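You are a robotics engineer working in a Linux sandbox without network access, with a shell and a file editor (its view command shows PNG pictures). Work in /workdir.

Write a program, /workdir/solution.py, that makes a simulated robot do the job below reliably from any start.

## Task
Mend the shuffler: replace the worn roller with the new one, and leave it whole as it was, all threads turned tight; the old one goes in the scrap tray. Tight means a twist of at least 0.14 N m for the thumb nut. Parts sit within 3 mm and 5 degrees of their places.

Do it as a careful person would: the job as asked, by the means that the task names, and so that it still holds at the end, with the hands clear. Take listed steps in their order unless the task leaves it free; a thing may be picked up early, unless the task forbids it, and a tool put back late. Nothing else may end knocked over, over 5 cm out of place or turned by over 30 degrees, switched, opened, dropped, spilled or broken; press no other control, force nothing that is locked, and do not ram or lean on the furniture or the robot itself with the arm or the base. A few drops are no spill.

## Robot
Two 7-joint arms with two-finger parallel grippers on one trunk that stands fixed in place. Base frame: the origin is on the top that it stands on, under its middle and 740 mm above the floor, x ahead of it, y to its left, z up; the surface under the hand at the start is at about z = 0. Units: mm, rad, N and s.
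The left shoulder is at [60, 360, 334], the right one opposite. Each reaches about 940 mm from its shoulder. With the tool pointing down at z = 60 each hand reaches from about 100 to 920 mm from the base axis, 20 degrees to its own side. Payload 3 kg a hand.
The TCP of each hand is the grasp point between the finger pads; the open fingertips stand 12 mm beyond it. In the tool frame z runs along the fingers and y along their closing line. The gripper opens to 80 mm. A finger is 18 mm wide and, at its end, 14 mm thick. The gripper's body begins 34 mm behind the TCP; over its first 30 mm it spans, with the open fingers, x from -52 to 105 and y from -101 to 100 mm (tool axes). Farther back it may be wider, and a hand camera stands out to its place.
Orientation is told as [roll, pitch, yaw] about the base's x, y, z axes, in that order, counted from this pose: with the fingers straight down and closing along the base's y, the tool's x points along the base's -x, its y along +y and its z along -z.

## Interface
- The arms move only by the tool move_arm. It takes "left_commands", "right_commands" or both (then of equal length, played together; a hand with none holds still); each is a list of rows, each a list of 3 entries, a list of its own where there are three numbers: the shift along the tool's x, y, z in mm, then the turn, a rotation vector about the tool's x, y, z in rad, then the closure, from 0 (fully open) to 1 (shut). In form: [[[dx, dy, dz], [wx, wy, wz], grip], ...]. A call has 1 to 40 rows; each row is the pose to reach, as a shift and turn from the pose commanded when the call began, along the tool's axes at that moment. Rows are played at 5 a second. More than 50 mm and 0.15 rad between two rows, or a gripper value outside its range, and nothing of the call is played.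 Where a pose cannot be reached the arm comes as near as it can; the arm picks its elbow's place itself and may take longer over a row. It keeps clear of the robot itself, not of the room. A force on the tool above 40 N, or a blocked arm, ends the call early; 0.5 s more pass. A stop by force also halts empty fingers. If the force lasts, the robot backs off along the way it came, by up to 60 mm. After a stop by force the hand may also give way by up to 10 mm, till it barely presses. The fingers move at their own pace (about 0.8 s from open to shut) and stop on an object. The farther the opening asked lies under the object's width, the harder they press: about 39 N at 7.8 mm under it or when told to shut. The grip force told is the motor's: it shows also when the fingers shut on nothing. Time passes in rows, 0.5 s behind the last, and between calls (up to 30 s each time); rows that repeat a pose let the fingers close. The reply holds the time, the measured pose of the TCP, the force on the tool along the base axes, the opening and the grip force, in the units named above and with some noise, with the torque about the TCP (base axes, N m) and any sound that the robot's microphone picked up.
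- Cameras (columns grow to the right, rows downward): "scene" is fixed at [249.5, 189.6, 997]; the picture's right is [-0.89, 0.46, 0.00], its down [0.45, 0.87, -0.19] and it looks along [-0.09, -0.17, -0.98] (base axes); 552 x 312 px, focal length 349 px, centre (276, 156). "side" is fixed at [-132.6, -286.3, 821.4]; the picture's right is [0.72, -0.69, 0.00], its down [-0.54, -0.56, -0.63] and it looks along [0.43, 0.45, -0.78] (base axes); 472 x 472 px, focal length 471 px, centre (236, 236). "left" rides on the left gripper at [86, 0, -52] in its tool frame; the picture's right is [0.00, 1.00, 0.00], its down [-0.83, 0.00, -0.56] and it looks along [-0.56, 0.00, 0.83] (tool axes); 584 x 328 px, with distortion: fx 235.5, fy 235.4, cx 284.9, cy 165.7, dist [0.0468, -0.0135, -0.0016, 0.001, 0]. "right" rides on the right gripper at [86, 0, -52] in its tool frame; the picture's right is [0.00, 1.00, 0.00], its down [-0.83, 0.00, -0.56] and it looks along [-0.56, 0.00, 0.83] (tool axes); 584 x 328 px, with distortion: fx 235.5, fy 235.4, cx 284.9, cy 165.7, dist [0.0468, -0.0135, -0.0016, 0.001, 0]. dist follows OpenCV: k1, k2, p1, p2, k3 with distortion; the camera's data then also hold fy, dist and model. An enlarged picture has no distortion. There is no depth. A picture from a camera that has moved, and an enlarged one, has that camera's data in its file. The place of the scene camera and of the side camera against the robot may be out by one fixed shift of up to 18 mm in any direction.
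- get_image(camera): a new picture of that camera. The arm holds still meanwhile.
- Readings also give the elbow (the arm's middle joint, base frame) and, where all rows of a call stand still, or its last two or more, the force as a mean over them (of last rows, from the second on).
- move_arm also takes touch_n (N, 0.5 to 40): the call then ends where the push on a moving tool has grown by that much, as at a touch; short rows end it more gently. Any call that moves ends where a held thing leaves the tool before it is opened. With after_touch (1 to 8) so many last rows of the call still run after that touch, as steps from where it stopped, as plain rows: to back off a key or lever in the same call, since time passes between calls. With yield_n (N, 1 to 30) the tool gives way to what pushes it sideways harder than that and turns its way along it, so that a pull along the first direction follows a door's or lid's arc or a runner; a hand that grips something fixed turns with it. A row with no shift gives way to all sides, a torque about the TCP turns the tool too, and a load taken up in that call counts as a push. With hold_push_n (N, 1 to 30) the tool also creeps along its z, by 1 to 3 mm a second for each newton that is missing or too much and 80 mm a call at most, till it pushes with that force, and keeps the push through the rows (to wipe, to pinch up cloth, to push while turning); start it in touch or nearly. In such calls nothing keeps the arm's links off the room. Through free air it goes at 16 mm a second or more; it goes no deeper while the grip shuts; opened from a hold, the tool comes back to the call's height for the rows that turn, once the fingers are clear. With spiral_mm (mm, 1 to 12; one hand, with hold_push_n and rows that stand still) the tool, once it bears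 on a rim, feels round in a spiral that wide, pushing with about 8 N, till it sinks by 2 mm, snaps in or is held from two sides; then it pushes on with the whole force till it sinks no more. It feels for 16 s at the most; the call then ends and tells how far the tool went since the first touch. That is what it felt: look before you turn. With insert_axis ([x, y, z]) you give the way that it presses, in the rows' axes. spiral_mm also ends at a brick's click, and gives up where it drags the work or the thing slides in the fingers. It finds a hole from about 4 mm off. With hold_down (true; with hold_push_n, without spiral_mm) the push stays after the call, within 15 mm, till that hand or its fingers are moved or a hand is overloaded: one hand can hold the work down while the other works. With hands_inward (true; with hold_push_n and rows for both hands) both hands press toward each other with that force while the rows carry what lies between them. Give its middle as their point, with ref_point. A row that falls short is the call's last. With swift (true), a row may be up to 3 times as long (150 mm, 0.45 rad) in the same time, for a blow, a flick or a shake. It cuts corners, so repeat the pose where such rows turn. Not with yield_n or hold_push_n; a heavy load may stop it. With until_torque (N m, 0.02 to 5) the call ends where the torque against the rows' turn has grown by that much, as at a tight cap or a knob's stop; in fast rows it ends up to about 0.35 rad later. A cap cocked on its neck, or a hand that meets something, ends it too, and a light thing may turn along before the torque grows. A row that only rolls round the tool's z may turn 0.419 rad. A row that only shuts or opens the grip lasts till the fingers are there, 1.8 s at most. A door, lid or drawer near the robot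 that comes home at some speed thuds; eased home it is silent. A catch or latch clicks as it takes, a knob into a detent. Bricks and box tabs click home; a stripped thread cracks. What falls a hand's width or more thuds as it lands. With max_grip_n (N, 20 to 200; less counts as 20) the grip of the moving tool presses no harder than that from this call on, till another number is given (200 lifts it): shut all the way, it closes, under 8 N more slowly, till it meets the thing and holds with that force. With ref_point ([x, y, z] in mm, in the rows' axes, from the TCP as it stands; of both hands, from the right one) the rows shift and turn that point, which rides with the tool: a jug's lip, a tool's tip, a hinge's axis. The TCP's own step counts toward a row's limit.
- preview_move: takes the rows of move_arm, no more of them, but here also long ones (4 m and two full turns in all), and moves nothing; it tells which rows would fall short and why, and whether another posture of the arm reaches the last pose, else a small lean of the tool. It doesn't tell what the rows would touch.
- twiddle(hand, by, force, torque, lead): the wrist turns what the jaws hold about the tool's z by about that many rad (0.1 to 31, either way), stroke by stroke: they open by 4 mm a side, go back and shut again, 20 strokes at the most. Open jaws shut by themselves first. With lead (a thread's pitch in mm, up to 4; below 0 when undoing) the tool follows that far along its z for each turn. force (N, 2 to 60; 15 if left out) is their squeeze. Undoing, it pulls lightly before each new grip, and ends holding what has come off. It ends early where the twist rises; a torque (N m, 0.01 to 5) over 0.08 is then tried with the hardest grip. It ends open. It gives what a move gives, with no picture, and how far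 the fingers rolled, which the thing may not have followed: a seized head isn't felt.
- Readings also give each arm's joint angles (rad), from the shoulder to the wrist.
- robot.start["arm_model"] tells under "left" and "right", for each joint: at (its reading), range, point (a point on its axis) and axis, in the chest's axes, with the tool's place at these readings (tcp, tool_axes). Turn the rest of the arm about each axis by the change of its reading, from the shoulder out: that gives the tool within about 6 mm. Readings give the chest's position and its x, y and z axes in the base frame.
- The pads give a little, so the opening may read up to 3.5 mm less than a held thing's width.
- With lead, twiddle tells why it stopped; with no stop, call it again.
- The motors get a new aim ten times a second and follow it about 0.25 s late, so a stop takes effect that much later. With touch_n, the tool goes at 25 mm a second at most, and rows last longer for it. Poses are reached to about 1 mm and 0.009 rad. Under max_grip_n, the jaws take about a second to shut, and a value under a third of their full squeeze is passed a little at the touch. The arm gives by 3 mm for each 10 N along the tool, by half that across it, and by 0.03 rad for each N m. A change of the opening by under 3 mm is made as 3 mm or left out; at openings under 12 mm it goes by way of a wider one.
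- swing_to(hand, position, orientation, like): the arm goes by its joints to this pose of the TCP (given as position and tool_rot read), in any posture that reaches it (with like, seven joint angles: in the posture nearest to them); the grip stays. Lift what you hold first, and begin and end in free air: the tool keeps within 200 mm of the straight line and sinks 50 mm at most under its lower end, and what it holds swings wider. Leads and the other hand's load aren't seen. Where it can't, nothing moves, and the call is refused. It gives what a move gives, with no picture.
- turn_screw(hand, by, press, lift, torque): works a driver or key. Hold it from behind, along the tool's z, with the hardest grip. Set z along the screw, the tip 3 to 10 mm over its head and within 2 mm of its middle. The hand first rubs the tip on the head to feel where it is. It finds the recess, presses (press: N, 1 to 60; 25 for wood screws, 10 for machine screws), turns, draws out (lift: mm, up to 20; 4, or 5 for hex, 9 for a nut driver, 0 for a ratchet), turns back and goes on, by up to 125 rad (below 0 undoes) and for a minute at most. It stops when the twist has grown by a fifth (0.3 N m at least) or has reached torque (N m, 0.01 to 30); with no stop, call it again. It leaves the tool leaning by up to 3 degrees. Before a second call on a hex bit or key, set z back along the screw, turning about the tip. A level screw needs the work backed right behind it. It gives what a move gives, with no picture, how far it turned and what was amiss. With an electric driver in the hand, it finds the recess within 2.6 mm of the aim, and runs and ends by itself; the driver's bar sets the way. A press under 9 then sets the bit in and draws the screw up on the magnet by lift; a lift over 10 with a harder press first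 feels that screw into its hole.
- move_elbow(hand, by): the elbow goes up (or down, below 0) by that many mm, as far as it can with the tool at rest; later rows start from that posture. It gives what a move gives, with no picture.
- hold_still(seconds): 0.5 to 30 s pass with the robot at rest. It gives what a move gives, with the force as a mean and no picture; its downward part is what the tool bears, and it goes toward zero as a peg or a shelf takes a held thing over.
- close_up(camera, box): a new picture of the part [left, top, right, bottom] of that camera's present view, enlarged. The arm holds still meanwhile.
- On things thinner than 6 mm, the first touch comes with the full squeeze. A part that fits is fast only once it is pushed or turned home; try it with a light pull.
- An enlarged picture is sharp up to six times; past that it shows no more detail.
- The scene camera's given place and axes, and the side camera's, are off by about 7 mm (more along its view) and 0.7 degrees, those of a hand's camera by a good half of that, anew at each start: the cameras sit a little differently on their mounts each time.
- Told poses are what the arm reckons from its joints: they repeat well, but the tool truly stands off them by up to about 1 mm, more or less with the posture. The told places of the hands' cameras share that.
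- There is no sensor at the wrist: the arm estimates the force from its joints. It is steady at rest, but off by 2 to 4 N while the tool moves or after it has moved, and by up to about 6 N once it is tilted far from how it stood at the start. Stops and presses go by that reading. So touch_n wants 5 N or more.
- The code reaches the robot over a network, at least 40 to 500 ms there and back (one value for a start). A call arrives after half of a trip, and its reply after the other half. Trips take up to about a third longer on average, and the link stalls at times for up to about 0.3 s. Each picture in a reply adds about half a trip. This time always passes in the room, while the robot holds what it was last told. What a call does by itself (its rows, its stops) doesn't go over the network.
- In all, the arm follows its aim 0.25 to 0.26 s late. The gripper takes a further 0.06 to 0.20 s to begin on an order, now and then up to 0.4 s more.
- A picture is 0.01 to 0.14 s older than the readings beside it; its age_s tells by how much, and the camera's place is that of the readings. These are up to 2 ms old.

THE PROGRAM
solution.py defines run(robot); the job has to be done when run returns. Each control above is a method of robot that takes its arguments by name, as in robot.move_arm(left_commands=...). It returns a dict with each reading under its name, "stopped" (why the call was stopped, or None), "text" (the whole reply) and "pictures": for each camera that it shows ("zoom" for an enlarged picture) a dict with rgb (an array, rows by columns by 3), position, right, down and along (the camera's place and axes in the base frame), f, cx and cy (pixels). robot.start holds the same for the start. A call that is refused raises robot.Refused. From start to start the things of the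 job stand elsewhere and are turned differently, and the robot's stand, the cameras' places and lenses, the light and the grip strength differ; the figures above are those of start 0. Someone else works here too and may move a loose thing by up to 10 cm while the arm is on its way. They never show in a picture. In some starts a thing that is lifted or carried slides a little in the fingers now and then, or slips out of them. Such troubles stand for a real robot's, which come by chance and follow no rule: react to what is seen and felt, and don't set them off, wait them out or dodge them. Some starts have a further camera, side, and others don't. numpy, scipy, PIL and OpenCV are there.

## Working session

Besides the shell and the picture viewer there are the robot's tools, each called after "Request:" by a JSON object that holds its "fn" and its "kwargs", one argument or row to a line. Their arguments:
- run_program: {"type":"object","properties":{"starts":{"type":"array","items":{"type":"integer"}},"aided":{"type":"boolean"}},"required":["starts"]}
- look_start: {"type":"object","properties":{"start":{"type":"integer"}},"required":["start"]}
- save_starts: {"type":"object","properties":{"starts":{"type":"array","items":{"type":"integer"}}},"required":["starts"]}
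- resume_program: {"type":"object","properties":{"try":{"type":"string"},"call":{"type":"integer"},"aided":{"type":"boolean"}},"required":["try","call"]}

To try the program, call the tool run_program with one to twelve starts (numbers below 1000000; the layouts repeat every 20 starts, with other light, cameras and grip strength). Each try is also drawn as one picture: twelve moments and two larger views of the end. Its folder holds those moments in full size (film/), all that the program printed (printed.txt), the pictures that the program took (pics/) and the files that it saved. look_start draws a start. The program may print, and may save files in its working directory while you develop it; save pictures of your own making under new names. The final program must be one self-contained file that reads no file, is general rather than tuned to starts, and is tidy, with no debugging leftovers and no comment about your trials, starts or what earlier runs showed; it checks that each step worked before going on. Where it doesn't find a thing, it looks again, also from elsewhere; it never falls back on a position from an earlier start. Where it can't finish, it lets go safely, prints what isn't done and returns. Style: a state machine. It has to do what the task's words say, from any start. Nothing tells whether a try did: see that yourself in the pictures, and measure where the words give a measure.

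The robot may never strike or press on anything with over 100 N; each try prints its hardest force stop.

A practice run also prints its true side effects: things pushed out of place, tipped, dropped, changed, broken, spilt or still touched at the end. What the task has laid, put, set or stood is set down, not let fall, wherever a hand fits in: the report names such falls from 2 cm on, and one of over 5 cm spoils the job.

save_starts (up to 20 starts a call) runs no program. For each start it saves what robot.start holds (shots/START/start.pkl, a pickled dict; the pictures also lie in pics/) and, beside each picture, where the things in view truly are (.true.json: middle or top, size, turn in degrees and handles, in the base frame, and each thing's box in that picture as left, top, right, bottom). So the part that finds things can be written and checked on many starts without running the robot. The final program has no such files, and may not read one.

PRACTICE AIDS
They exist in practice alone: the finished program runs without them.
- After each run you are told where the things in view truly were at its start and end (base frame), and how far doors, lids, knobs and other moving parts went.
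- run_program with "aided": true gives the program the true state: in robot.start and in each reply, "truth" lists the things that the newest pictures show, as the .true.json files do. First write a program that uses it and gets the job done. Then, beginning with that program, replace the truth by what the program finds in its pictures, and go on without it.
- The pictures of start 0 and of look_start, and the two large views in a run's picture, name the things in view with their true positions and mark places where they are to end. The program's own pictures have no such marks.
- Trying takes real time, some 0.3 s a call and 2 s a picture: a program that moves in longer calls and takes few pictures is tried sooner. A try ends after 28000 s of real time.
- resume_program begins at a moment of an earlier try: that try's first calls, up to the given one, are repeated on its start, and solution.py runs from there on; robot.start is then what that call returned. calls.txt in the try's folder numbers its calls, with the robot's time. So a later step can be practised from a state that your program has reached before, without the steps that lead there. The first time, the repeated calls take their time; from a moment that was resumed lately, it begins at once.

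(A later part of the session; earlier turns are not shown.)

```bash
cd /workdir && cat src/a_model.py src/b_vision.py
```

```text
"""Mend the card shuffler: swap its worn roller for the new one.

The right arm does the work. Every part is found by colour and then measured by fitting the
edges of a simple solid model to pictures of the hand camera. Units: mm, rad, N.
"""
import collections
import contextlib
import copy
import enum
import functools
import itertools

import cv2
import numpy as np
from scipy.ndimage import maximum_filter1d
from scipy.spatial import KDTree
from scipy.spatial.transform import Rotation

X, Y, Z = np.eye(3)
SIDES = (-1, 1)
TWELFTHS = np.arange(12) * np.pi / 6
HEADINGS = np.c_[np.cos(TWELFTHS), np.sin(TWELFTHS), 0 * TWELFTHS]


# ---------------------------------------------------------------- poses (4 x 4 matrices)

def pose(place=(0, 0, 0), turn=(0, 0, 0)):
    T = np.eye(4)
    T[:3, :3] = Rotation.from_rotvec(np.array(turn, float)).as_matrix()
    T[:3, 3] = place
    return T


def upright(x, y, z=0.0, yaw=0.0):
    return pose((x, y, z), yaw * Z)


def inverse(T):
    inv = np.eye(4)
    inv[:3, :3] = T[:3, :3].T
    inv[:3, 3] = -T[:3, :3].T @ T[:3, 3]
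    return inv


def apply(T, points):
    return np.asarray(points, float) @ T[:3, :3].T + T[:3, 3]


def shifted(T, by):
    return pose(by) @ T


def twist_of(T):
    return np.r_[T[:3, 3], Rotation.from_matrix(T[:3, :3]).as_rotvec()]


def yaw_of(T):
    return np.arctan2(T[1, 0], T[0, 0])


def levelled(T, axis):
    """The pose turned round this axis of its own until its x is level and its z, if that can turn, is up."""
    return T @ pose(turn=np.arctan2(T[2, 0], T[2, :3] @ np.cross(X, axis)) * axis)


def wrap(angle):
    return (angle + np.pi) % (2 * np.pi) - np.pi


def length(v):
    return np.linalg.norm(v, axis=-1)


def unit(v):
    return v / np.maximum(length(v), 1e-9)[..., None]


# ---------------------------------------------------------------- solids

class Box:
    """A box along its part's axes, or along those of a frame within the part."""

    def __init__(self, colour, x, y, z, frame=np.eye(4), fillet=0.0):
        span = np.sort(np.array([x, y, z], float))
        self.colour, self.fillet = colour, fillet
        self.half = (span[:, 1] - span[:, 0]) / 2
        self.frame = frame @ pose(span.mean(axis=1))

    def slab(self, eye, rays, axis):
        along = np.where(np.abs(rays[:, axis]) < 1e-9, 1e-9, rays[:, axis])
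        middle, half = -eye[axis] / along, self.half[axis] / np.abs(along)
        return middle - half, middle + half

    def hit(self, eye, rays):
        near, far = zip(*(self.slab(eye, rays, axis) for axis in range(3)))
        near, far = np.max(near, axis=0), np.min(far, axis=0)
        return np.where((near <= far) & (near > 0), near, np.inf)

    def distance(self, points):
        out = np.abs(points) - self.half
        return length(np.maximum(out, 0)) + np.minimum(out.max(axis=-1), 0)

    def inset(self, normals):
        """How far the rounded edges fall short of sharp ones in these directions."""
        return self.fillet * (np.abs(normals).sum(axis=1) - 1)

    def lines(self, eye):
        for axis, sign in itertools.product(range(3), itertools.product((-1, 1), repeat=2)):
            corner = self.half * np.insert(sign, axis, 0)
            yield corner, np.eye(3)[axis], self.half[axis]

    def outline(self, eye, step):
        """Points on the edges, and the edges' directions there."""
        points, tangents = [], []
        for middle, along, half in self.lines(eye):
            count = int(2 * half / step) + 1
            points.append(middle + np.outer((np.arange(count) + 0.5) / count * 2 - 1, along * half))
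            tangents.append(np.tile(along, (count, 1)))
        return np.vstack(points), np.vstack(tangents)


class Cylinder(Box):
    """A cylinder along z, or along the z of a frame within the part."""

    def __init__(self, colour, radius, z, frame=np.eye(4), fillet=0.0):
        super().__init__(colour, (-radius, radius), (-radius, radius), z, frame, fillet)
        self.radius = radius

    def hit(self, eye, rays):
        square = np.maximum((rays[:, :2] ** 2).sum(axis=1), 1e-12)
        middle = -(rays[:, :2] @ eye[:2]) / square
        inside = middle ** 2 - (eye[:2] @ eye[:2] - self.radius ** 2) / square
        half = np.sqrt(np.maximum(inside, 0))
        near, far = self.slab(eye, rays, 2)
        near, far = np.maximum(near, middle - half), np.minimum(far, middle + half)
        return np.where((inside > 0) & (near <= far) & (near > 0), near, np.inf)

    def distance(self, points):
        out = np.stack([length(points[..., :2]) - self.radius, np.abs(points[..., 2]) - self.half[2]], -1)
        return length(np.maximum(out, 0)) + np.minimum(out.max(axis=-1), 0)

    def inset(self, normals):
        return self.fillet * (length(normals[:, :2]) + np.abs(normals[:, 2]) - 1)

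    def lines(self, eye):
        spread = np.arccos(self.radius / max(length(eye[:2]), self.radius))
        for angle in np.arctan2(eye[1], eye[0]) + np.array([-spread, spread]):
            yield self.radius * np.array([np.cos(angle), np.sin(angle), 0]), Z, self.half[2]

    def outline(self, eye, step):
        points, tangents = super().outline(eye, step)
        angles = np.linspace(0, 2 * np.pi, max(8, int(2 * np.pi * self.radius / step)), endpoint=False)
        ring = np.c_[np.cos(angles), np.sin(angles), 0 * angles]
        rims = [self.radius * ring + end * self.half[2] * Z for end in (-1, 1)]
        return np.vstack([points] + rims), np.vstack([tangents] + 2 * [np.cross(Z, ring)])


def cast(parts, eye, rays):
    """For rays from the eye: the depth of the first hit among (solids, pose) parts, and the solid hit."""
    depth, hits = np.full(len(rays), np.inf), np.full(len(rays), None)
    for solids, T in parts:
        for solid in solids:
            inv = inverse(T @ solid.frame)
            reach = solid.hit(apply(inv, eye), rays @ inv[:3, :3].T)
            hits[reach < depth] = solid
            depth = np.minimum(depth, reach)
    return depth, hits


def heights(parts, points):
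    """How high the parts, or else the table, reach at these points."""
    eye = 1e6 * Z
    return eye[2] * (1 - np.minimum(cast(parts, eye, points * (1, 1, 0) - eye)[0], 1))


def colours_of(hits):
    return np.array([solid.colour if solid else "table" for solid in hits])


def placed(solids, T, colour=None):
    """Copies of the solids at this pose, in another colour if one is given."""
    copies = [copy.copy(solid) for solid in solids]
    for solid in copies:
        solid.frame, solid.colour = T @ solid.frame, colour or solid.colour
    return copies


def grown(solids, by):
    """Boxes round the solids, larger by this much on every side."""
    return [Box("plain", *np.outer(solid.half + by, SIDES), solid.frame) for solid in solids]


def edge_points(solids, step):
    return np.vstack([apply(solid.frame, solid.outline(1e3 * X, step)[0]) for solid in solids])


def top_view(solids, step, border=0.0):
    """A grid of the points that show from above, with their colours."""
    corners = edge_points(solids, 10)
    low, high = corners.min(axis=0) - border, corners.max(axis=0) + border
    axes = [(low[k] + high[k]) / 2 + step * np.arange(-n, n + 1)
            for k, n in enumerate(((high - low)[:2] / step / 2).astype(int))]
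    grid = np.array([(x, y, 0.0) for x in axes[0] for y in axes[1]])
    eye = (low + high) / 2 + 1e5 * Z
    depth, hits = cast([(solids, np.eye(4))], eye, grid - eye)
    return eye + (grid - eye) * np.minimum(depth, 1)[:, None], colours_of(hits)


def gap(solids, points):
    """The least distance of the points from the solids."""
    return min(solid.distance(apply(inverse(solid.frame), points)).min(initial=1e3) for solid in solids)


# ---------------------------------------------------------------- the parts

STUD_Y, STUD_TOP, SEAT_Z, PLATE = 58.0, 90.5, 75.0, 4.0
SLOT_X, SLOT_Z, REST_Z = 24.5, 68.6, 19.0
ROLLER_RADIUS, AXLE_HALF = 11.0, 34.0
NUT_HEAD, NUT_HEIGHT = 18.1, 23.8
WALL_X, WALL_TOP = -53.1, 29.4
TRAY_FLOOR = 4.0
ALONG_Y = pose(turn=np.pi / 2 * X)

# The shuffler's origin is on the table, midway between the studs; its x points to the card bin.
# Solids of the colour "plain" hide what is behind them and are kept clear of, but are not measured.
SHUFFLER = [
    Box("black", (-62.7, 66.7), (-67.6, 67.6), (0, 55), fillet=4.3),
    Box("steel", (-53.1, 54.9), (-22.05, 22.05), (54, 55.1)),
    Box("plain", (66.7, 153), (-66.5, 66.5), (0, 15.5)),
    Box("green", (66.7, 148.7), (-59.9, 59.9), (15.5, 16.5)),
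    Box("plain", (148.7, 153), (-57.5, 66.5), (15, 70)),
    Box("plain", (66.7, 148.7), (61.5, 66.5), (15, 70)),
] + [Cylinder("black", 7.2, (55, SEAT_Z), pose(side * STUD_Y * Y), 0.7) for side in SIDES] + [
    Box("plain", (slot * SLOT_X - 8, slot * SLOT_X + 8), (side * 24, side * 37), (55, 75))
    for slot in SIDES for side in SIDES]

STUD = [Cylinder("steel", 3.05, (SEAT_Z - STUD_TOP, 0), fillet=1.0)]

FEEDER = [Box("red", x, (-22.7, 22.7), (0, PLATE), fillet=0.4) for x in ((-58.9, -36.3), (-13.5, 13.5), (36.3, 61))] + [
    Box("red", (WALL_X - 5.8, WALL_X + 5.8), (-29.8, 29.8), (2, WALL_TOP), fillet=1.8),
] + [solid for side in SIDES for solid in (
    Box("red", (-58.9, 61), (side * 22.7, side * 41), (0, PLATE), fillet=0.4),
    Box("red", (-11.95, 11.95), (side * 41, side * 67.7), (0, PLATE), fillet=0.4),
    Box("red", (-51, 61), (side * 33, side * 36.9), (2, 11.4), fillet=0.7))]

NUT = [Cylinder("brass", 11.7, (12.4, NUT_HEIGHT), fillet=0.4), Cylinder("brass", 7.3, (0, 12.4))]
# On the feeder a nut's flanks mirror the red plate, so only its top is measured there.
SEATED_NUT = [Cylinder("brass", 11.55, (NUT_HEIGHT - 0.5, NUT_HEIGHT - 0.3)),
              Cylinder("plain", 11.4, (12.4, NUT_HEIGHT - 0.5)), Cylinder("plain", 7.3, (0, 12.4))]

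ROLLER = [Cylinder("orange", ROLLER_RADIUS, (-19.85, 19.85), ALONG_Y, 0.5),
          Cylinder("plain", 7, (-22, 22), ALONG_Y), Cylinder("plain", 3, (-AXLE_HALF, AXLE_HALF), ALONG_Y)]
WORN_ROLLER = placed(ROLLER[:1], np.eye(4), "drab") + placed(ROLLER[1:], np.eye(4), "steel")
ANY_ROLLER = placed(ROLLER, np.eye(4), "plain")

REST = [Box("plain", (-25, 25), (-40, 40), (0, 4))] + [
    Box("plain", (side * 4, side * 11.5), (end * 24.5, end * 32.3), (4, 21)) for side in SIDES for end in SIDES]

TRAY = [Box("blue", (-61, 61), (-46, 46), (0, TRAY_FLOOR))] + [solid for side in SIDES for solid in (
    Box("blue", (-61, 61), (side * 46, side * 48.5), (0, 24.5)),
    Box("blue", (side * 61, side * 63.5), (-46, 46), (0, 24.5)))]

LEAFLET = [Box("cream", (-210, 210), (0, 3), (0, 307), pose(-96 * Y, -0.52 * X)),
           Box("plain", (-205, 205), (-60, 96), (0, 50))]

# The left arm's base and the foot of the camera mast; the robot itself has the last word on them.
LEFT_BASE = np.array([60.0, 360.0])
STAND = [Cylinder("plain", 79, (0, 400), upright(*LEFT_BASE)), Box("plain", (-60, 62), (-30, 30), (0, 95))]
# The hand keeps short of the wall behind the table, and of the furniture beside it.
FAR_X, RIGHT_Y = 660, -620

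HAND = [Box("plain", (-28, 28), (-102, 102), (-100, -34)),
        Box("plain", (-54, 0), (-40, 40), (-100, -42)),
        Box("plain", (28, 108), (-20, 20), (-100, -36)),
        Cylinder("plain", 50, (-170, -100)),
        Cylinder("plain", 70, (-270, -170))]


def fingers(width):
    """The two fingers at this opening, in the tool frame."""
    return [solid for side in SIDES for solid in (
        Box("plain", (-9, 9), (side * width / 2, side * (width / 2 + 14)), (-8, 11.5)),
        Box("plain", (-11, 11), (side * (width / 2 + 4), side * (width / 2 + 26)), (-34, -8)))]


# ---------------------------------------------------------------- pictures

# hue (degrees): middle, full half-width, outer half-width; saturation: none below, full from
TINTS = {"red": (358, 10, 18, 0.22, 0.42), "orange": (27, 7, 12, 0.58, 0.72), "brass": (44, 8, 14, 0.28, 0.45),
         "blue": (215, 20, 35, 0.25, 0.45), "green": (140, 25, 45, 0.22, 0.42),
         "cream": (45, 20, 35, 0.06, 0.11), "drab": (30, 18, 35, 0.06, 0.11)}
# saturation: full up to, none from
PALE = {"cream": (0.28, 0.36), "drab": (0.34, 0.45)}
VIVID = set(TINTS) - set(PALE)


def ramp(value, low, high):
    return np.clip((value - low) / (high - low), 0, 1)


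class Picture:
    """An undistorted picture with its camera. The mount corrects the camera's told pose; the screens are the
    parts that stand before it, as (solids, pose)."""

    def __init__(self, raw, gains, mount=np.eye(4), screens=()):
        self.screens = list(screens)
        self.told = np.eye(4)
        axes = np.array([raw["right"], raw["down"], raw["along"]], float).T
        self.told[:3, :3] = Rotation.from_matrix(axes).as_matrix()
        self.told[:3, 3] = raw["position"]
        self.camera = self.told @ mount
        self.f, self.centre = raw["f"], np.array([raw["cx"], raw["cy"]]) - 0.5
        self.rgb = cv2.GaussianBlur((raw["rgb"] * gains / 255).astype(np.float32), (0, 0), 0.8)
        self.size = np.array(self.rgb.shape[1::-1])
        self.hsv = cv2.cvtColor(self.rgb, cv2.COLOR_RGB2HSV)
        self.tints = {}

    @property
    def eye(self):
        return self.camera[:3, 3]

    def tint(self, colour):
        """How much each pixel has this colour, from 0 to 1."""
        if colour not in self.tints:
            hue, saturation, value = np.moveaxis(self.hsv, 2, 0)
            middle, full, outer, low, high = TINTS[colour]
            share = ramp(np.abs((hue - middle + 180) % 360 - 180), outer, full) * ramp(saturation, low, high)
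            if colour in PALE:
                share *= 1 - ramp(saturation, *PALE[colour])
            self.tints[colour] = (share * ramp(value, 0.04, 0.08)).astype(np.float32)
        return self.tints[colour]

    def patch(self, colour, points, radius):
        """How much of this colour there is on rings of this radius round the points."""
        pixels, depth = self.project(points)
        ring = np.array([(np.cos(angle), np.sin(angle)) for angle in np.arange(8) * np.pi / 4])
        probes = pixels[:, None] + ring * (radius * self.f / depth)[:, None, None]
        columns, rows = np.moveaxis(np.clip(probes.round(), 0, self.size - 1).astype(int), 2, 0)
        return (self.tint(colour)[rows, columns] * self.shows(probes)).mean(axis=1)

    def project(self, points):
        seen = apply(inverse(self.camera), points)
        depth = np.maximum(seen[..., 2], 1e-3)
        return self.centre + self.f * seen[..., :2] / depth[..., None], depth

    def sights(self, pixels):
        """Rays in the camera's axes, of depth 1."""
        return np.c_[(pixels - self.centre) / self.f, np.ones(len(pixels))]

    def rays(self, pixels):
        return self.sights(pixels) @ self.camera[:3, :3].T

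    def planes(self, pixels, normals):
        """Normals (camera axes) of the planes through the camera and edges with these pixel normals."""
        return unit(np.c_[normals, -(self.sights(pixels)[:, :2] * normals).sum(axis=1)])

    def on_level(self, pixels, z):
        rays = self.rays(pixels)
        return self.eye + rays * ((z - self.eye[2]) / np.minimum(rays[:, 2], -1e-3))[:, None]

    def shows(self, pixels, margin=0):
        return np.all((pixels >= margin) & (pixels <= self.size - 1 - margin), axis=-1)


def white_balance(picture):
    """Gains that make the grey table neutral."""
    spots = np.array([(x, y, 0) for x in range(130, 420, 6) for y in range(-300, 400, 6)])
    pixels = picture.project(spots)[0]
    rgb = sample(picture.rgb, pixels[picture.shows(pixels)][None])[0] + 1e-3
    shares = rgb / rgb.mean(axis=1, keepdims=True)
    grey = np.median(shares, axis=0)
    for band in (0.1, 0.05, 0.03):
        near = np.abs(shares - grey).max(axis=1) < band
        if near.any():
            grey = np.median(shares[near], axis=0)
    return 1 / grey


def sample(image, pixels):
    pixels = pixels.astype(np.float32)
    return cv2.remap(image, pixels[..., 0], pixels[..., 1], cv2.INTER_LINEAR, borderMode=cv2.BORDER_REPLICATE)


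# ---------------------------------------------------------------- measuring a part by its edges

SIDE_PX = 3.0
# The backgrounds against which the colours that have no tint stand out.
CONTRASTS = {"black": ("table", "green"), "steel": ("black", "drab", "red", "green", "blue")}
# Brass mirrors these colours, but always with less blue; it is told from them by this channel over the blue one.
MIRRORED = {"green": 0, "red": 1}


def expected_edges(picture, solids, T, others, step):
    """Where the part should show a change of colour: points, outward normals (pixels) and both colours."""
    points, tangents, owners = [], [], []
    for solid in solids:
        if solid.colour != "plain":
            frame = T @ solid.frame
            on, along = solid.outline(apply(inverse(frame), picture.eye), step)
            points.append(apply(frame, on))
            tangents.append(along @ frame[:3, :3].T)
            owners += [solid] * len(on)
    points, tangents, owners = np.vstack(points), np.vstack(tangents), np.array(owners)
    pixels, depth = picture.project(points)
    run = picture.project(points + 0.1 * tangents)[0] - pixels
    keep = picture.shows(pixels, 2 * SIDE_PX) & (depth > 20) & (length(run) * depth / picture.f > 0.03)
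    points, pixels, depth, owners = points[keep], pixels[keep], depth[keep], owners[keep]
    normals = unit(run[keep] @ np.array([[0, 1], [-1, 0]]))
    offsets = np.array([-1.5 * SIDE_PX, -0.3, 0.3, 1.5 * SIDE_PX])
    rays = picture.rays((pixels + offsets[:, None, None] * normals).reshape(-1, 2))
    reach, hits = cast([(solids, T), *others, *picture.screens], picture.eye, rays)
    reach, colours, hits = reach.reshape(4, -1), colours_of(hits).reshape(4, -1), hits.reshape(4, -1)
    flip = hits[2] == owners
    reach, colours, hits = (np.where(flip, rows[::-1], rows) for rows in (reach, colours, hits))
    normals[flip] *= -1
    keep = ((hits[1] == owners) & (colours[0] == colours[1]) & (colours[2] != colours[1])
            & (colours[3] != colours[1]) & (reach[2] > depth - 1.5))
    keep &= np.array([inner in TINTS or (outer == further and outer in CONTRASTS.get(inner, ()))
                      for _, inner, outer, further in colours.T], bool)
    points, normals, owners = points[keep], normals[keep], owners[keep]
    outward = picture.planes(pixels[keep], normals) @ picture.camera[:3, :3].T
    for solid in solids:
        own = owners == solid
        points[own] -= outward[own] * solid.inset(outward[own] @ (T @ solid.frame)[:3, :3])[:, None]
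    return points, normals, colours[1][keep], colours[2][keep]


def edge_marks(picture, solids, T, others, reach, step):
    """Seek each expected edge within reach (mm). A mark is a point of the part, the normal of the plane
    through the camera and the edge found (camera axes), and a weight that is 0 where none was found."""
    points, normals, inner, outer = expected_edges(picture, solids, T, others, step)
    if not len(points):
        return np.zeros((0, 3)), np.zeros((0, 3)), np.zeros(0)
    pixels, depth = picture.project(points)
    span = np.maximum(reach * picture.f / depth, 2.0)
    side = int(2 * SIDE_PX)
    offsets = np.arange(-int(2 * span.max()) - side, int(2 * span.max()) + side + 1) / 2
    probes = pixels[:, None] + offsets[None, :, None] * normals[:, None]
    rgb = sample(picture.rgb, probes)
    light = rgb.mean(axis=2) + 0.04
    change = length(np.gradient(rgb, axis=1))
    likeness = np.zeros((len(points), len(offsets) - 2 * side))
    for colour, beyond in set(zip(inner, outer)):
        rows = (inner == colour) & (outer == beyond)
        if colour == "brass" and beyond in MIRRORED:
            channels = np.log(rgb[rows] + 0.01)
            level = 1.5 * (channels[..., MIRRORED[beyond]] - channels[..., 2])
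            change[rows] = np.abs(np.gradient(level, axis=1))
        elif beyond in VIVID and (colour not in TINTS or colour == "drab"):
            level = -sample(picture.tint(beyond), probes[rows])
        elif colour in TINTS:
            level = sample(picture.tint(colour), probes[rows])
        else:
            level = np.log(light[rows]) * (2.5 if colour == "steel" else -2.5)
        likeness[rows] = np.clip(level[:, :-2 * side] - level[:, 2 * side:], 0, 1)
    offsets, change = offsets[side:-side], change[:, side:-side]
    peaks = (change >= np.roll(change, 1, axis=1)) & (change >= np.roll(change, -1, axis=1))
    score = peaks * likeness * np.sqrt(change) * (1 - 0.4 * np.abs(offsets) / span[:, None])
    score[np.abs(offsets) > span[:, None]] = 0
    best = score[:, 1:-1].argmax(axis=1) + 1
    rows = np.arange(len(best))
    before, at, after = (change[rows, best + k] for k in (-1, 0, 1))
    fine = np.clip(0.25 * (before - after) / np.minimum(before - 2 * at + after, -1e-9), -0.25, 0.25)
    planes = picture.planes(pixels + (offsets[best] + fine)[:, None] * normals, normals)
    weights = (score[rows, best] > 0) * ramp(likeness[rows, best], 0.2, 0.6)
    return apply(inverse(T), points), planes, weights


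FLAT = np.array([20, 20, 0.5, 0.002, 0.002, 0.5])
LOOSE = np.array([5, 5, 5, 0.12, 0.12, 0.12])
MOUNT_SPREAD = np.array([3.5, 3.5, 5.5, 0.005, 0.005, 0.005])
# How far edges are sought in the rounds of a fit: first near, then ever farther afield.
WIDENING = ((2, 1, 1), (6, 4, 2, 1, 1), (15, 10, 6, 4, 2, 1, 1))


def fit(pictures, solids, guess, spread, others, reaches, mount=None):
    """Refine a part's pose; spread tells how far it may stray along and about each of its axes.
    With a mount given, the camera's mount is refined too. Gives the pose, the share of the expected
    edges that were found in place, and the mount."""
    T, share = guess, 0.0
    step = np.clip(sum(solid.half.sum() for solid in solids) / 150, 1.0, 2.5)
    firmness = 1 / np.r_[spread, MOUNT_SPREAD if mount is not None else np.full(6, 1e-6)] ** 2
    for reach in reaches:
        marks = [edge_marks(picture, solids, T, others, reach, step) for picture in pictures]
        weights = np.concatenate([mark[2] for mark in marks])
        if weights.sum() < 10:
            return T, 0.0, mount
        for _ in range(4):
            misses, slopes = [], []
            for picture, (points, planes, _) in zip(pictures, marks):
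                view = inverse(picture.camera) @ T
                seen, normals = apply(view, points), planes @ view[:3, :3]
                misses.append((seen * planes).sum(axis=1))
                slopes.append(np.c_[normals, np.cross(points, normals), -planes, -np.cross(seen, planes)])
            misses, slopes = np.concatenate(misses), np.vstack(slopes)
            trust = weights / (1 + (misses / (0.3 * reach)) ** 2) ** 2
            trust *= min(1, 60 * len(pictures) / trust.sum()) / 0.3 ** 2
            strayed = np.r_[twist_of(inverse(guess) @ T), np.zeros(6) if mount is None else twist_of(mount)]
            move = -np.linalg.solve(slopes.T @ (slopes * trust[:, None]) + np.diag(firmness),
                                    slopes.T @ (trust * misses) + firmness * strayed)
            T = T @ pose(move[:3], move[3:6])
            if mount is not None:
                mount = mount @ pose(move[6:9], move[9:])
                for picture in pictures:
                    picture.camera = picture.told @ mount
        share = np.mean((weights > 0.3) & (np.abs(misses) < 0.7 * reach))
    return T, share, mount


def best(trials, enough=np.inf):
    """The best of some (pose, score) trials, or the first that is good enough. Near ties go to the earlier."""
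    winner = (None, -np.inf)
    for trial in trials:
        if trial[1] > winner[1] + 0.02:
            winner = trial
        if winner[1] >= enough:
            break
    return winner


# ---------------------------------------------------------------- finding a part by its colours

def on_table(points):
    return (points[:, 0] > 40) & (points[:, 0] < 760) & (np.abs(points[:, 1]) < 580)


def search(pictures, solids, key, others=(), level=0.0, yaws=np.arange(24) * np.pi / 12):
    """The flat pose at which the part's colours best match the pictures, and the match from 0 to 1.
    The key colour tells where to try; pixels that show one of the other parts are passed over."""
    size = np.ptp(edge_points(solids, 10), axis=0)[:2].max()
    points, colours = top_view(placed(solids, pose(level * Z)), size / 18, 0.15 * size)
    tints = [colour for colour in TINTS if np.sum(colours == colour) >= 4]
    tinted, rim = points[np.isin(colours, tints)], ~np.isin(colours, tints)
    points[rim, 2] = tinted[length(points[rim, None, :2] - tinted[:, :2]).argmin(axis=1), 2]
    anchor = points[colours == key].mean(axis=0)
    cell = 0.15 * np.ptp(points[colours == key], axis=0)[:2].min()

    seeds = []
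    for picture in pictures:
        pixels = np.argwhere(picture.tint(key)[::2, ::2] > 0.5)[:, ::-1] * 2.0
        pixels = pixels[::len(pixels) // 5000 + 1]
        pixels = pixels[np.isinf(cast([*others, *picture.screens], picture.eye, picture.rays(pixels))[0])]
        seeds.append(picture.on_level(pixels, anchor[2]))
    seeds = np.vstack(seeds)
    cells = np.unique(np.round(seeds[on_table(seeds), :2] / cell), axis=0) * cell
    if not len(cells):
        return None, 0.0

    def match(trials):
        cos, sin = np.cos(trials[:, 2:]), np.sin(trials[:, 2:])
        dx, dy = (points - anchor)[:, :2].T
        world = np.stack([trials[:, :1] + cos * dx - sin * dy, trials[:, 1:2] + sin * dx + cos * dy,
                          points[:, 2] + 0 * cos], axis=-1)
        views = [(picture, picture.project(world)[0]) for picture in pictures]
        shown, total = sum(picture.shows(seen) for picture, seen in views), 0
        for colour in tints:
            tint = sum(sample(picture.tint(colour), seen) * picture.shows(seen) for picture, seen in views)
            own = colours == colour
            total += tint[:, own].sum(axis=1) / np.maximum(shown[:, own].sum(axis=1), 0.7 * own.sum())
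            total -= tint[:, ~own].sum(axis=1) / np.maximum(shown[:, ~own].sum(axis=1), 1)
        return total / len(tints)

    cells = cells[::len(cells) // 1000 + 1]
    trials = [np.c_[cells, np.full(len(cells), yaw)] for yaw in yaws]
    scores, trials = np.concatenate([match(batch) for batch in trials]), np.vstack(trials)
    moves = np.array(list(itertools.product((0, -1, 1), repeat=3))) * (cell, cell, np.pi / 16)
    peaks = []
    for trial in trials[np.argsort(-scores)[:12]]:
        for scale in (1, 1, 0.5, 0.5, 0.25, 0.25, 0.12, 0.06):
            scores = match(trial + scale * moves)
            trial = trial + scale * moves[scores.argmax()]
        peaks.append((scores.max(), *trial))
    score, x, y, yaw = max(peaks)
    return upright(x, y, level, yaw) @ pose((-anchor[0], -anchor[1], 0)), score
```

```bash
cd /workdir && cat src/c_arm.py src/e_hands.py
```

```text
# ---------------------------------------------------------------- the arm

# A stance is the tool's [x, y, z, roll, pitch, yaw] as the robot tells it, with the yaw unwrapped.
TOOL_DOWN = pose(turn=np.pi * Y)
OPENING = 80.0
YAW_RANGE = (-1.95, 3.5)
FOLDED, STRETCHED = 218.0, 700.0
ROLLED_OVER = 2.2


class Retry(Exception):
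    """A step did not work out; the state is entered again."""


class NoWay(Retry):
    """None of the poses in question can be reached."""


def tool_at(stance):
    return pose(stance[:3], Rotation.from_euler("xyz", stance[3:]).as_rotvec()) @ TOOL_DOWN


def stance_of(tool, yaw):
    """The stance of this tool pose whose yaw is nearest to the given one."""
    stance = np.r_[tool[:3, 3], Rotation.from_matrix((tool @ TOOL_DOWN)[:3, :3]).as_euler("xyz")]
    stance[5] = yaw + wrap(stance[5] - yaw)
    return stance


def raised(stance, by):
    return stance + np.r_[0, 0, by, 0, 0, 0]


def backed(stance, by):
    return stance - np.r_[by * tool_at(stance)[:3, 2], 0, 0, 0]


def between(stances, step, turn, sink=np.inf):
    """Stances along straight lines through the given ones, without the first, in steps no larger than these."""
    out = []
    for a, b in zip(stances, stances[1:]):
        count = int(max(length((b - a)[:3]) / step, np.abs((b - a)[3:]).sum() / turn, (a - b)[2] / sink)) + 1
        out += [a + (b - a) * k / count for k in range(1, count + 1)]
    return out


class Arm:
    """One arm and its last readings. Moves are made from where the tool was last measured."""

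    def __init__(self, robot, side):
        self.robot, self.side, self.reply = robot, side, robot.start
        self.shoulder = np.array(robot.start["arm_model"][side]["point"][1]) + robot.start["chest position"]
        self.closure = 0.0

    def read(self, name):
        return np.array(self.reply[f"{self.side}_{name}"], float)

    @property
    def width(self):
        return float(self.read("grip_width"))

    @property
    def stance(self):
        stance = np.r_[self.read("position"), self.read("tool_rot")]
        roll, bend, turn = self.read("joint angles")[4:]
        yaw = self.bearing(stance) - roll * np.cos(bend) - turn
        stance[5] = yaw + wrap(stance[5] - yaw)
        return stance

    @property
    def place(self):
        return tool_at(self.stance)

    def bearing(self, point):
        return np.arctan2(point[1] - self.shoulder[1], point[0] - self.shoulder[0])

    def span(self, stance):
        """The distance from the shoulder to the wrist."""
        along = tool_at(stance)[:3, 2]
        inward = self.shoulder - (stance[:3] - 207 * along)
        return length(inward - 88 * unit(inward - along * (inward @ along)))

    def stance_for(self, tool):
        """The stance of this tool pose, or None where the wrist can't turn so far or the arm folds too tightly."""
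        middle = self.bearing(tool[:3, 3]) + np.mean(YAW_RANGE)
        stance = stance_of(tool, middle)
        turns = tool[2, 2] < -0.3 and abs(stance[5] - middle) < np.ptp(YAW_RANGE) / 2
        return stance if turns and FOLDED + 12 < self.span(stance) < STRETCHED else None

    def call(self, name, **arguments):
        self.reply = getattr(self.robot, name)(**arguments)
        return self.reply["stopped"]

    def rows(self, stances):
        here, rows, last = inverse(self.place), [], np.zeros(3)
        for stance in stances:
            shift, turn = np.split(twist_of(here @ tool_at(stance)), 2)
            last = min(turn, turn - 2 * np.pi * unit(turn), key=lambda other: length(other - last))
            rows.append([shift.tolist(), last.tolist(), self.closure])
        return rows

    def play(self, rows, **options):
        return self.call("move_arm", **{f"{self.side}_commands": rows}, **options)

    def reaches(self, stances):
        stances = between([self.stance] + list(stances), 250, 0.8)
        rows = self.rows(stances[::-(len(stances) // 41 + 1)][::-1])
        return "fall short" not in self.robot.preview_move(**{f"{self.side}_commands": rows})["text"]

    def move(self, stances, step=45.0, rest=1, **options):
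        """Go through the stances, slowly where the way leads down. Tells why the arm stopped early, or None."""
        todo = between([self.stance] + list(stances), step, 0.14, 15.0)
        todo += todo[-1:] * rest
        while todo:
            batch = list(itertools.takewhile(lambda stance: abs(stance[5] - todo[0][5]) < 2.7, todo[:40]))
            stopped = self.play(self.rows(batch), **options)
            if stopped or length((self.stance - batch[-1])[:3]) > 12:
                return stopped or "the arm fell short"
            todo = todo[len(batch):]
        return None

    def open_to(self, width):
        self.closure = float(np.clip(1 - width / OPENING, 0, 1))
        return self.play([[[0, 0, 0], [0, 0, 0], self.closure]] * 2)

    def straighten(self):
        """Bring the elbow back up where it has sagged to one side. Where the forearm has rolled over, turn
        the whole arm up about its shoulder, and swing it into its usual posture there."""
        here = self.stance
        ahead = unit((backed(here, 207)[:3] - self.shoulder) * (1, 1, 0))
        if abs(self.read("joint angles")[4]) > ROLLED_OVER:
            arc = [pose(self.shoulder, angle * np.cross(ahead, Z)) @ pose(-self.shoulder) @ self.place
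                   for angle in np.linspace(0, max(330 - here[2], 0) / 450, 5)]
            if self.move([stance_of(tool, here[5]) for tool in arc], step=15.0, touch_n=15):
                raise Retry("the arm can't get free")
            bearing = float(self.bearing(here))
            self.call("swing_to", hand=self.side, position=[*(self.shoulder + 400 * ahead)[:2].tolist(), 400],
                      orientation=[0, 0, float(wrap(bearing + 0.8))], like=[bearing, -0.3, 0, 2.3, 0, 1.1, -0.8])
        elif abs(np.cross(Z, ahead) @ (self.read("elbow") - self.shoulder)) > 90:
            self.call("move_elbow", hand=self.side, by=300)

    def settle(self):
        return self.call("hold_still", seconds=0.5)


# ---------------------------------------------------------------- taking, laying and seating parts

HOVER, LIFT = 35.0, 22.0
LOOSENED = 13.0
TIPS_APART, STROKE = 10.0, 30.0
TIP_POINTS = np.array([(x, y, 12) for x in (0, 6, -6) for y in (0, 11, -11)])
TILTS = sorted(itertools.product((0, 0.12, -0.12, 0.25, -0.25, 0.45), (0, 0.12, -0.12, 0.25, -0.25)), key=length)
ROUNDABOUT = sorted(TWELFTHS, key=lambda turn: abs(np.cos(turn)))
STEADY = np.cos(0.38)
IN_HAND = np.array([4, 0.2, 4, 0.003, 0.2, 0.003])
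# Ways in which a held thing may have slid and turned between the pads.
SLIDES = [pose((x, 0, z), turn * Y) for turn in (0, 0.35, -0.35, 0.7, -0.7) for z in (0, 4, 8) for x in (0, 5, -5)]


def level_pitch(held):
    """The tool's pitch at which a thing is upright that has this pose in the tool's frame."""
    return np.arctan2(held[0, 2], 1e-3 - held[2, 2])


class Grip:
    """A way to hold a part: the tool's pose in the part's frame, and the widths round the part and, give or take
    the play, on it. The hand may come with a turn that is no part of the hold, such as one round a roller's axis."""

    def __init__(self, tool, opening, width, turn=np.eye(4), play=3.0):
        self.tool, self.opening, self.width, self.turn, self.play = tool, opening, width, turn, play

    def on(self, place):
        return place @ self.turn @ self.tool


class Handler(Looker):
    """The arm with its fingers: takes parts, lays them down and seats them."""

    def approach(self, tool, clear, hover=HOVER):
        """The stances over this tool pose, at it and lifted off it, if the ways in and out are clear."""
        goal = self.arm.stance_for(tool)
        if goal is None or not clear(goal):
            return None
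        above = raised(goal, hover) if self.held else backed(goal, hover)
        ways = [above, *between([above, goal, backed(goal, HOVER)], 12, 1)]
        if self.arm.span(above) < FOLDED + 12 or not all(map(clear, ways)):
            return None
        return [above, goal, raised(goal, LIFT)]

    def aim(self, tool):
        return stance_of(tool, self.arm.stance[5])

    def withdraw(self):
        self.go([backed(self.arm.stance, HOVER)])

    def release(self):
        self.arm.open_to(self.held_width + LOOSENED)
        self.withdraw()

    def drawbacks(self, thing, spots):
        """How ill each of these points of the table suits the thing: far out, or cramped for the hand."""
        obstacles, size = self.obstacles([thing]), length(thing.cloud[:, :2]).max()
        gaps = np.array([length(obstacles[:, :2] - spot) for spot in spots]) - size
        cramped = np.maximum(35 + 0.35 * np.minimum(obstacles[:, 2], 300) - gaps, 0).max(axis=1)
        strained = np.maximum(np.abs(length(spots - self.arm.shoulder[:2]) - 490) - 90, 0)
        return length(spots - HUB) + 3 * strained + 20 * cramped

    # ------------------------------------------------------------ getting a fallen part out of a corner

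    def drags(self, thing):
        """Ways to set the fingertips on the thing and draw it a stroke toward more room, best first."""
        points, solids = apply(thing.place, thing.cloud), self.solids([thing]) + STAND
        crest = points[points[:, 2] > points[:, 2].max() - 1.5].mean(axis=0)
        clear = self.clearance(self.obstacles([thing]), 1, TIPS_APART)
        shifts = np.array([reach * heading for reach in (30, 60, 100, 150, 200) for heading in HEADINGS])
        for shift in shifts[np.argsort(self.drawbacks(thing, (crest + shifts)[:, :2]) + 2 * length(shifts))]:
            if gap(solids, np.vstack([points + step for step in np.linspace(3 * Z, shift + 3 * Z, 20)[1:]])) < -2:
                continue
            yaws = np.arctan2(shift[1], shift[0]) + ROUNDABOUT
            for tip, (pitch, lean), yaw in itertools.product(TIP_POINTS, TILTS, yaws):
                stances = self.approach(tool_at(np.r_[crest, lean, pitch, yaw]) @ pose(-tip), clear)
                end = stances and stances[1] + np.r_[STROKE * unit(shift), 0, 0, 0]
                if stances and all(map(clear, between([stances[1], end], 10, 1))):
                    yield [*stances[:2], end], (stances[1], end - stances[1])

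    def drag(self, thing):
        self.arm.open_to(TIPS_APART)
        goal, stroke = self.visit(self.drags(thing))
        self.feel(raised(goal, -5), step=2.0)
        if abs(self.arm.stance[2] - goal[2]) < 4:
            self.arm.move([self.arm.stance + stroke], step=3.0, rest=0, hold_push_n=5)
            thing.put(shifted(thing.place, stroke[:3] / 2))
        self.go([raised(self.arm.stance, HOVER)])
        self.lost = thing

    # ------------------------------------------------------------ taking

    def reach_round(self, thing, grips):
        """Bring the open fingers round the thing with the first of the grips that can be had.
        Where they meet something, the next try leaves them more room."""
        base = thing.carrier or thing
        pictures = self.measure(base)
        obstacles, margin, thing.room = self.obstacles([thing]), 1 + thing.room, 0
        clear = functools.cache(lambda width: self.clearance(obstacles, margin, width))
        self.arm.open_to(grips[0].opening)
        options = ((self.approach(grip.on(thing.place), lambda at: clear(grip.opening)(at) and clear(grip.width)(at)), grip)
                   for grip in grips)
        grip = self.visit(option for option in options if option[0])
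        if abs(self.arm.width - grip.opening) > 3:
            self.arm.open_to(grip.opening)
        hidden = thing.axis is not None and base is thing and self.in_sight(thing, self.arm.place) < 0.6
        if not hidden and not self.confirm(base, self.snap(self.focus(base)), pictures):
            raise Retry(f"the {base.name} is not where it was")
        goal = self.aim(grip.on(thing.place))
        if self.feel(backed(goal, 20), force=7.0, step=5.0) > 6 or self.feel(goal, force=7.0, step=5.0) > 3.5:
            thing.room = margin + 1
            self.withdraw()
            raise Retry(f"the fingers met something at the {thing.name}")
        return grip

    def shut_on(self, thing, grip):
        """Shut the fingers, which centre and square the thing between them."""
        self.arm.open_to(0)
        if abs(self.arm.width - grip.width) > grip.play:
            self.arm.open_to(grip.opening)
            self.withdraw()
            raise Retry(f"the fingers did not get the {thing.name}")
        self.held_width = self.arm.width

    def take(self, thing, grips):
        """Take a thing and lift it. A round one that lies where no grip can be had is drawn out for the next try."""
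        just_dropped, thing.dropped = thing.dropped, False
        try:
            grip = self.reach_round(thing, grips)
        except NoWay:
            if thing.axis is not None and thing.carrier is None and len(self.family(thing)) == 1 and not just_dropped:
                self.drag(thing)
            raise
        self.shut_on(thing, grip)
        error = twist_of(inverse(self.arm.place) @ grip.on(thing.place))
        self.detach(thing)
        before, fallen = (thing.carrier, thing.local), thing.carrier is None and thing.level is None
        thing.carrier, thing.local = self.arm, pose(error[:3] * (1, 0, 1), error[3:] * Y) @ inverse(grip.tool)
        if not self.lift(self.way_out(thing) if fallen and thing.axis is not None else np.zeros(3)):
            thing.carrier, thing.local = before
            self.release()
            raise Retry(f"the {thing.name} sticks")

    def way_out(self, thing):
        """The shift along the table that best gets the held thing out from under whatever overhangs it."""
        def snag(shift):
            way = [shift / 2 + 2 * Z] + [shift + z * Z for z in range(2, 24, 3)]
            return max(-gap(solids, np.vstack([points + step for step in way])), 0) + length(shift) / 20

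        solids, points = self.solids(), apply(thing.place, thing.cloud)
        return min((reach * heading for reach in (0, 7, 14) for heading in HEADINGS), key=snag)

    def lift(self, shift=np.zeros(3)):
        """Shift the held thing and lift it clear, or leave it where it is if it resists. Tells whether it came."""
        gripped = self.arm.stance
        aside = gripped + np.r_[shift, 0, 0, 0]
        stopped = self.arm.move([raised(aside, 2), raised(aside, LIFT)], step=4.0, rest=0, touch_n=9.0)
        self.check_load()
        stuck = stopped and self.arm.stance[2] < gripped[2] + LIFT - 5
        if stuck:
            self.go([gripped], step=3.0)
        return not stuck

    def check_hold(self):
        """Measure how the held thing sits in the fingers, where it may have slid."""
        thing = self.held
        picture, tool = self.snap(apply(thing.place, thing.cloud)), self.arm.place
        picture.screens = picture.screens[:1]
        solids, others, points = placed(thing.solids, thing.local), self.parts(), apply(thing.local, thing.cloud)

        def trial(slide):
            found, share, _ = fit([picture], solids, tool @ slide, IN_HAND, others, (4, 2, 1, 1))
            return found, share - length(apply(found, points) - apply(tool, points)).mean() / 60

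        found, score = best(map(trial, SLIDES), enough=0.6)
        if score > 0.42:
            thing.put(found @ thing.local, self.arm)

    # ------------------------------------------------------------ setting down

    def carry(self, places, hover, base=None, pictures=()):
        """Bring the held thing over the first of these places, on the base or the table, that can be had.
        Gives the stance in which the thing is there."""
        def tool(place):
            return (base.place @ place if base else place) @ inverse(thing.local)

        thing = self.held
        self.check_hold()
        shut, loose = (self.clearance(self.obstacles(), 1, min(self.held_width + by, OPENING)) for by in (0, LOOSENED))
        options = ((self.approach(tool(place), lambda at: loose(at) and shut(at), hover), place) for place in places)
        place = self.visit(option for option in options if option[0])
        if base and not self.confirm(base, self.snap(), pictures):
            raise Retry(f"the {base.name} is not where it was")
        self.check_hold()
        goal = self.aim(tool(place))
        if not self.clearance(self.obstacles(), -2, self.held_width)(goal):
            raise Retry(f"the {thing.name} has turned in the fingers")
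        return goal

    def free_spots(self, thing):
        """Some points of the table with room for the held thing. Those come first that suit it best and don't
        take it over the others."""
        tree, here = KDTree(self.obstacles()[:, :2]), thing.place[:2, 3]
        spots = np.array([(x, y) for x in range(180, 560, 20) for y in range(-420, 300, 20)], float)
        spots = spots[tree.query(spots)[0] > length(thing.cloud[:, :2]).max() + 12]
        over = np.mean(tree.query(np.linspace(here, spots, 20))[0] < 15, axis=0)
        chosen = []
        for spot in spots[np.argsort(self.drawbacks(thing, spots) + 3 * over * length(spots - here))]:
            if all(length(spot - other) > 55 for other in chosen):
                chosen.append(spot)
        return chosen[:12]

    def layings(self, spots, floor, frame=np.eye(4)):
        """Poses of the held thing, within the frame, over the spots with its lowest point on the floor. It is
        tilted no more than the hand needs, and turned as little as may be."""
        thing, level = self.held, level_pitch(self.held.local)
        pitches = sorted([level, *np.arange(-0.52, 0.95, 0.07)], key=lambda pitch: abs(wrap(pitch - level)))
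        for pitch, spot in itertools.product(pitches, spots):
            yaws = self.arm.bearing(apply(frame, (*spot, 0))) + np.linspace(*YAW_RANGE, 15)[1:-1]
            for yaw in yaws[np.argsort(np.abs(yaws - self.arm.stance[5]))]:
                place = tool_at(np.array([0, 0, 0, 0, pitch, yaw - yaw_of(frame)])) @ thing.local
                place[:3, 3] = *spot, floor - (thing.cloud @ place[2, :3]).min()
                yield place

    def lay(self, places, base=None, pictures=()):
        """Set the held thing down at one of the places, and see how it lies there."""
        thing = self.held
        goal = self.carry(places, 45, base, pictures)
        if self.feel(raised(goal, -6)) > 15:
            if self.arm.reply["stopped"] and not base:
                solids = placed(thing.solids, np.eye(4), "plain")
                self.things.append(Thing("something", solids, local=shifted(thing.place, -10 * Z)))
            self.go([raised(self.arm.stance, 35)])
            raise Retry(f"the {thing.name} does not come down")
        place = thing.place
        if place[2, 2] > STEADY:
            place = upright(*place[:2, 3], thing.levels[-1] + (TRAY_FLOOR if base else 0), yaw_of(place))
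        thing.lie(place)
        self.release()
        if thing.level is None:
            self.locate(thing)
        else:
            self.measure(thing, 1)

    def lay_aside(self):
        self.lay(self.layings(self.free_spots(self.held), 0.0))

    def seat(self, base, pictures, seats, entry):
        """Lower the held thing into the first of these seats on the base that can be had; it enters a seat
        this far above it. Where the hold suits none of them, the thing is laid aside to be taken anew."""
        thing = self.held
        try:
            goal = self.carry(seats, entry + 25, base, pictures)
        except NoWay:
            self.lay_aside()
            raise Retry(f"the {thing.name} has to be taken another way")
        self.feel(raised(goal, entry + 4), force=8.0, step=4.0)
        self.feel(raised(goal, -6), step=2.0)
        if self.arm.stance[2] - goal[2] > 2.5:
            down = self.arm.place[:3, :3].T @ -Z
            self.arm.play(self.arm.rows([self.arm.stance]), hold_push_n=8, spiral_mm=3, insert_axis=down.tolist())
            self.check_load()
        if not -4.5 < self.arm.stance[2] - goal[2] < 2.5:
            self.go([raised(goal, entry + 25)])
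            raise Retry(f"the {thing.name} does not go into its seat")
```

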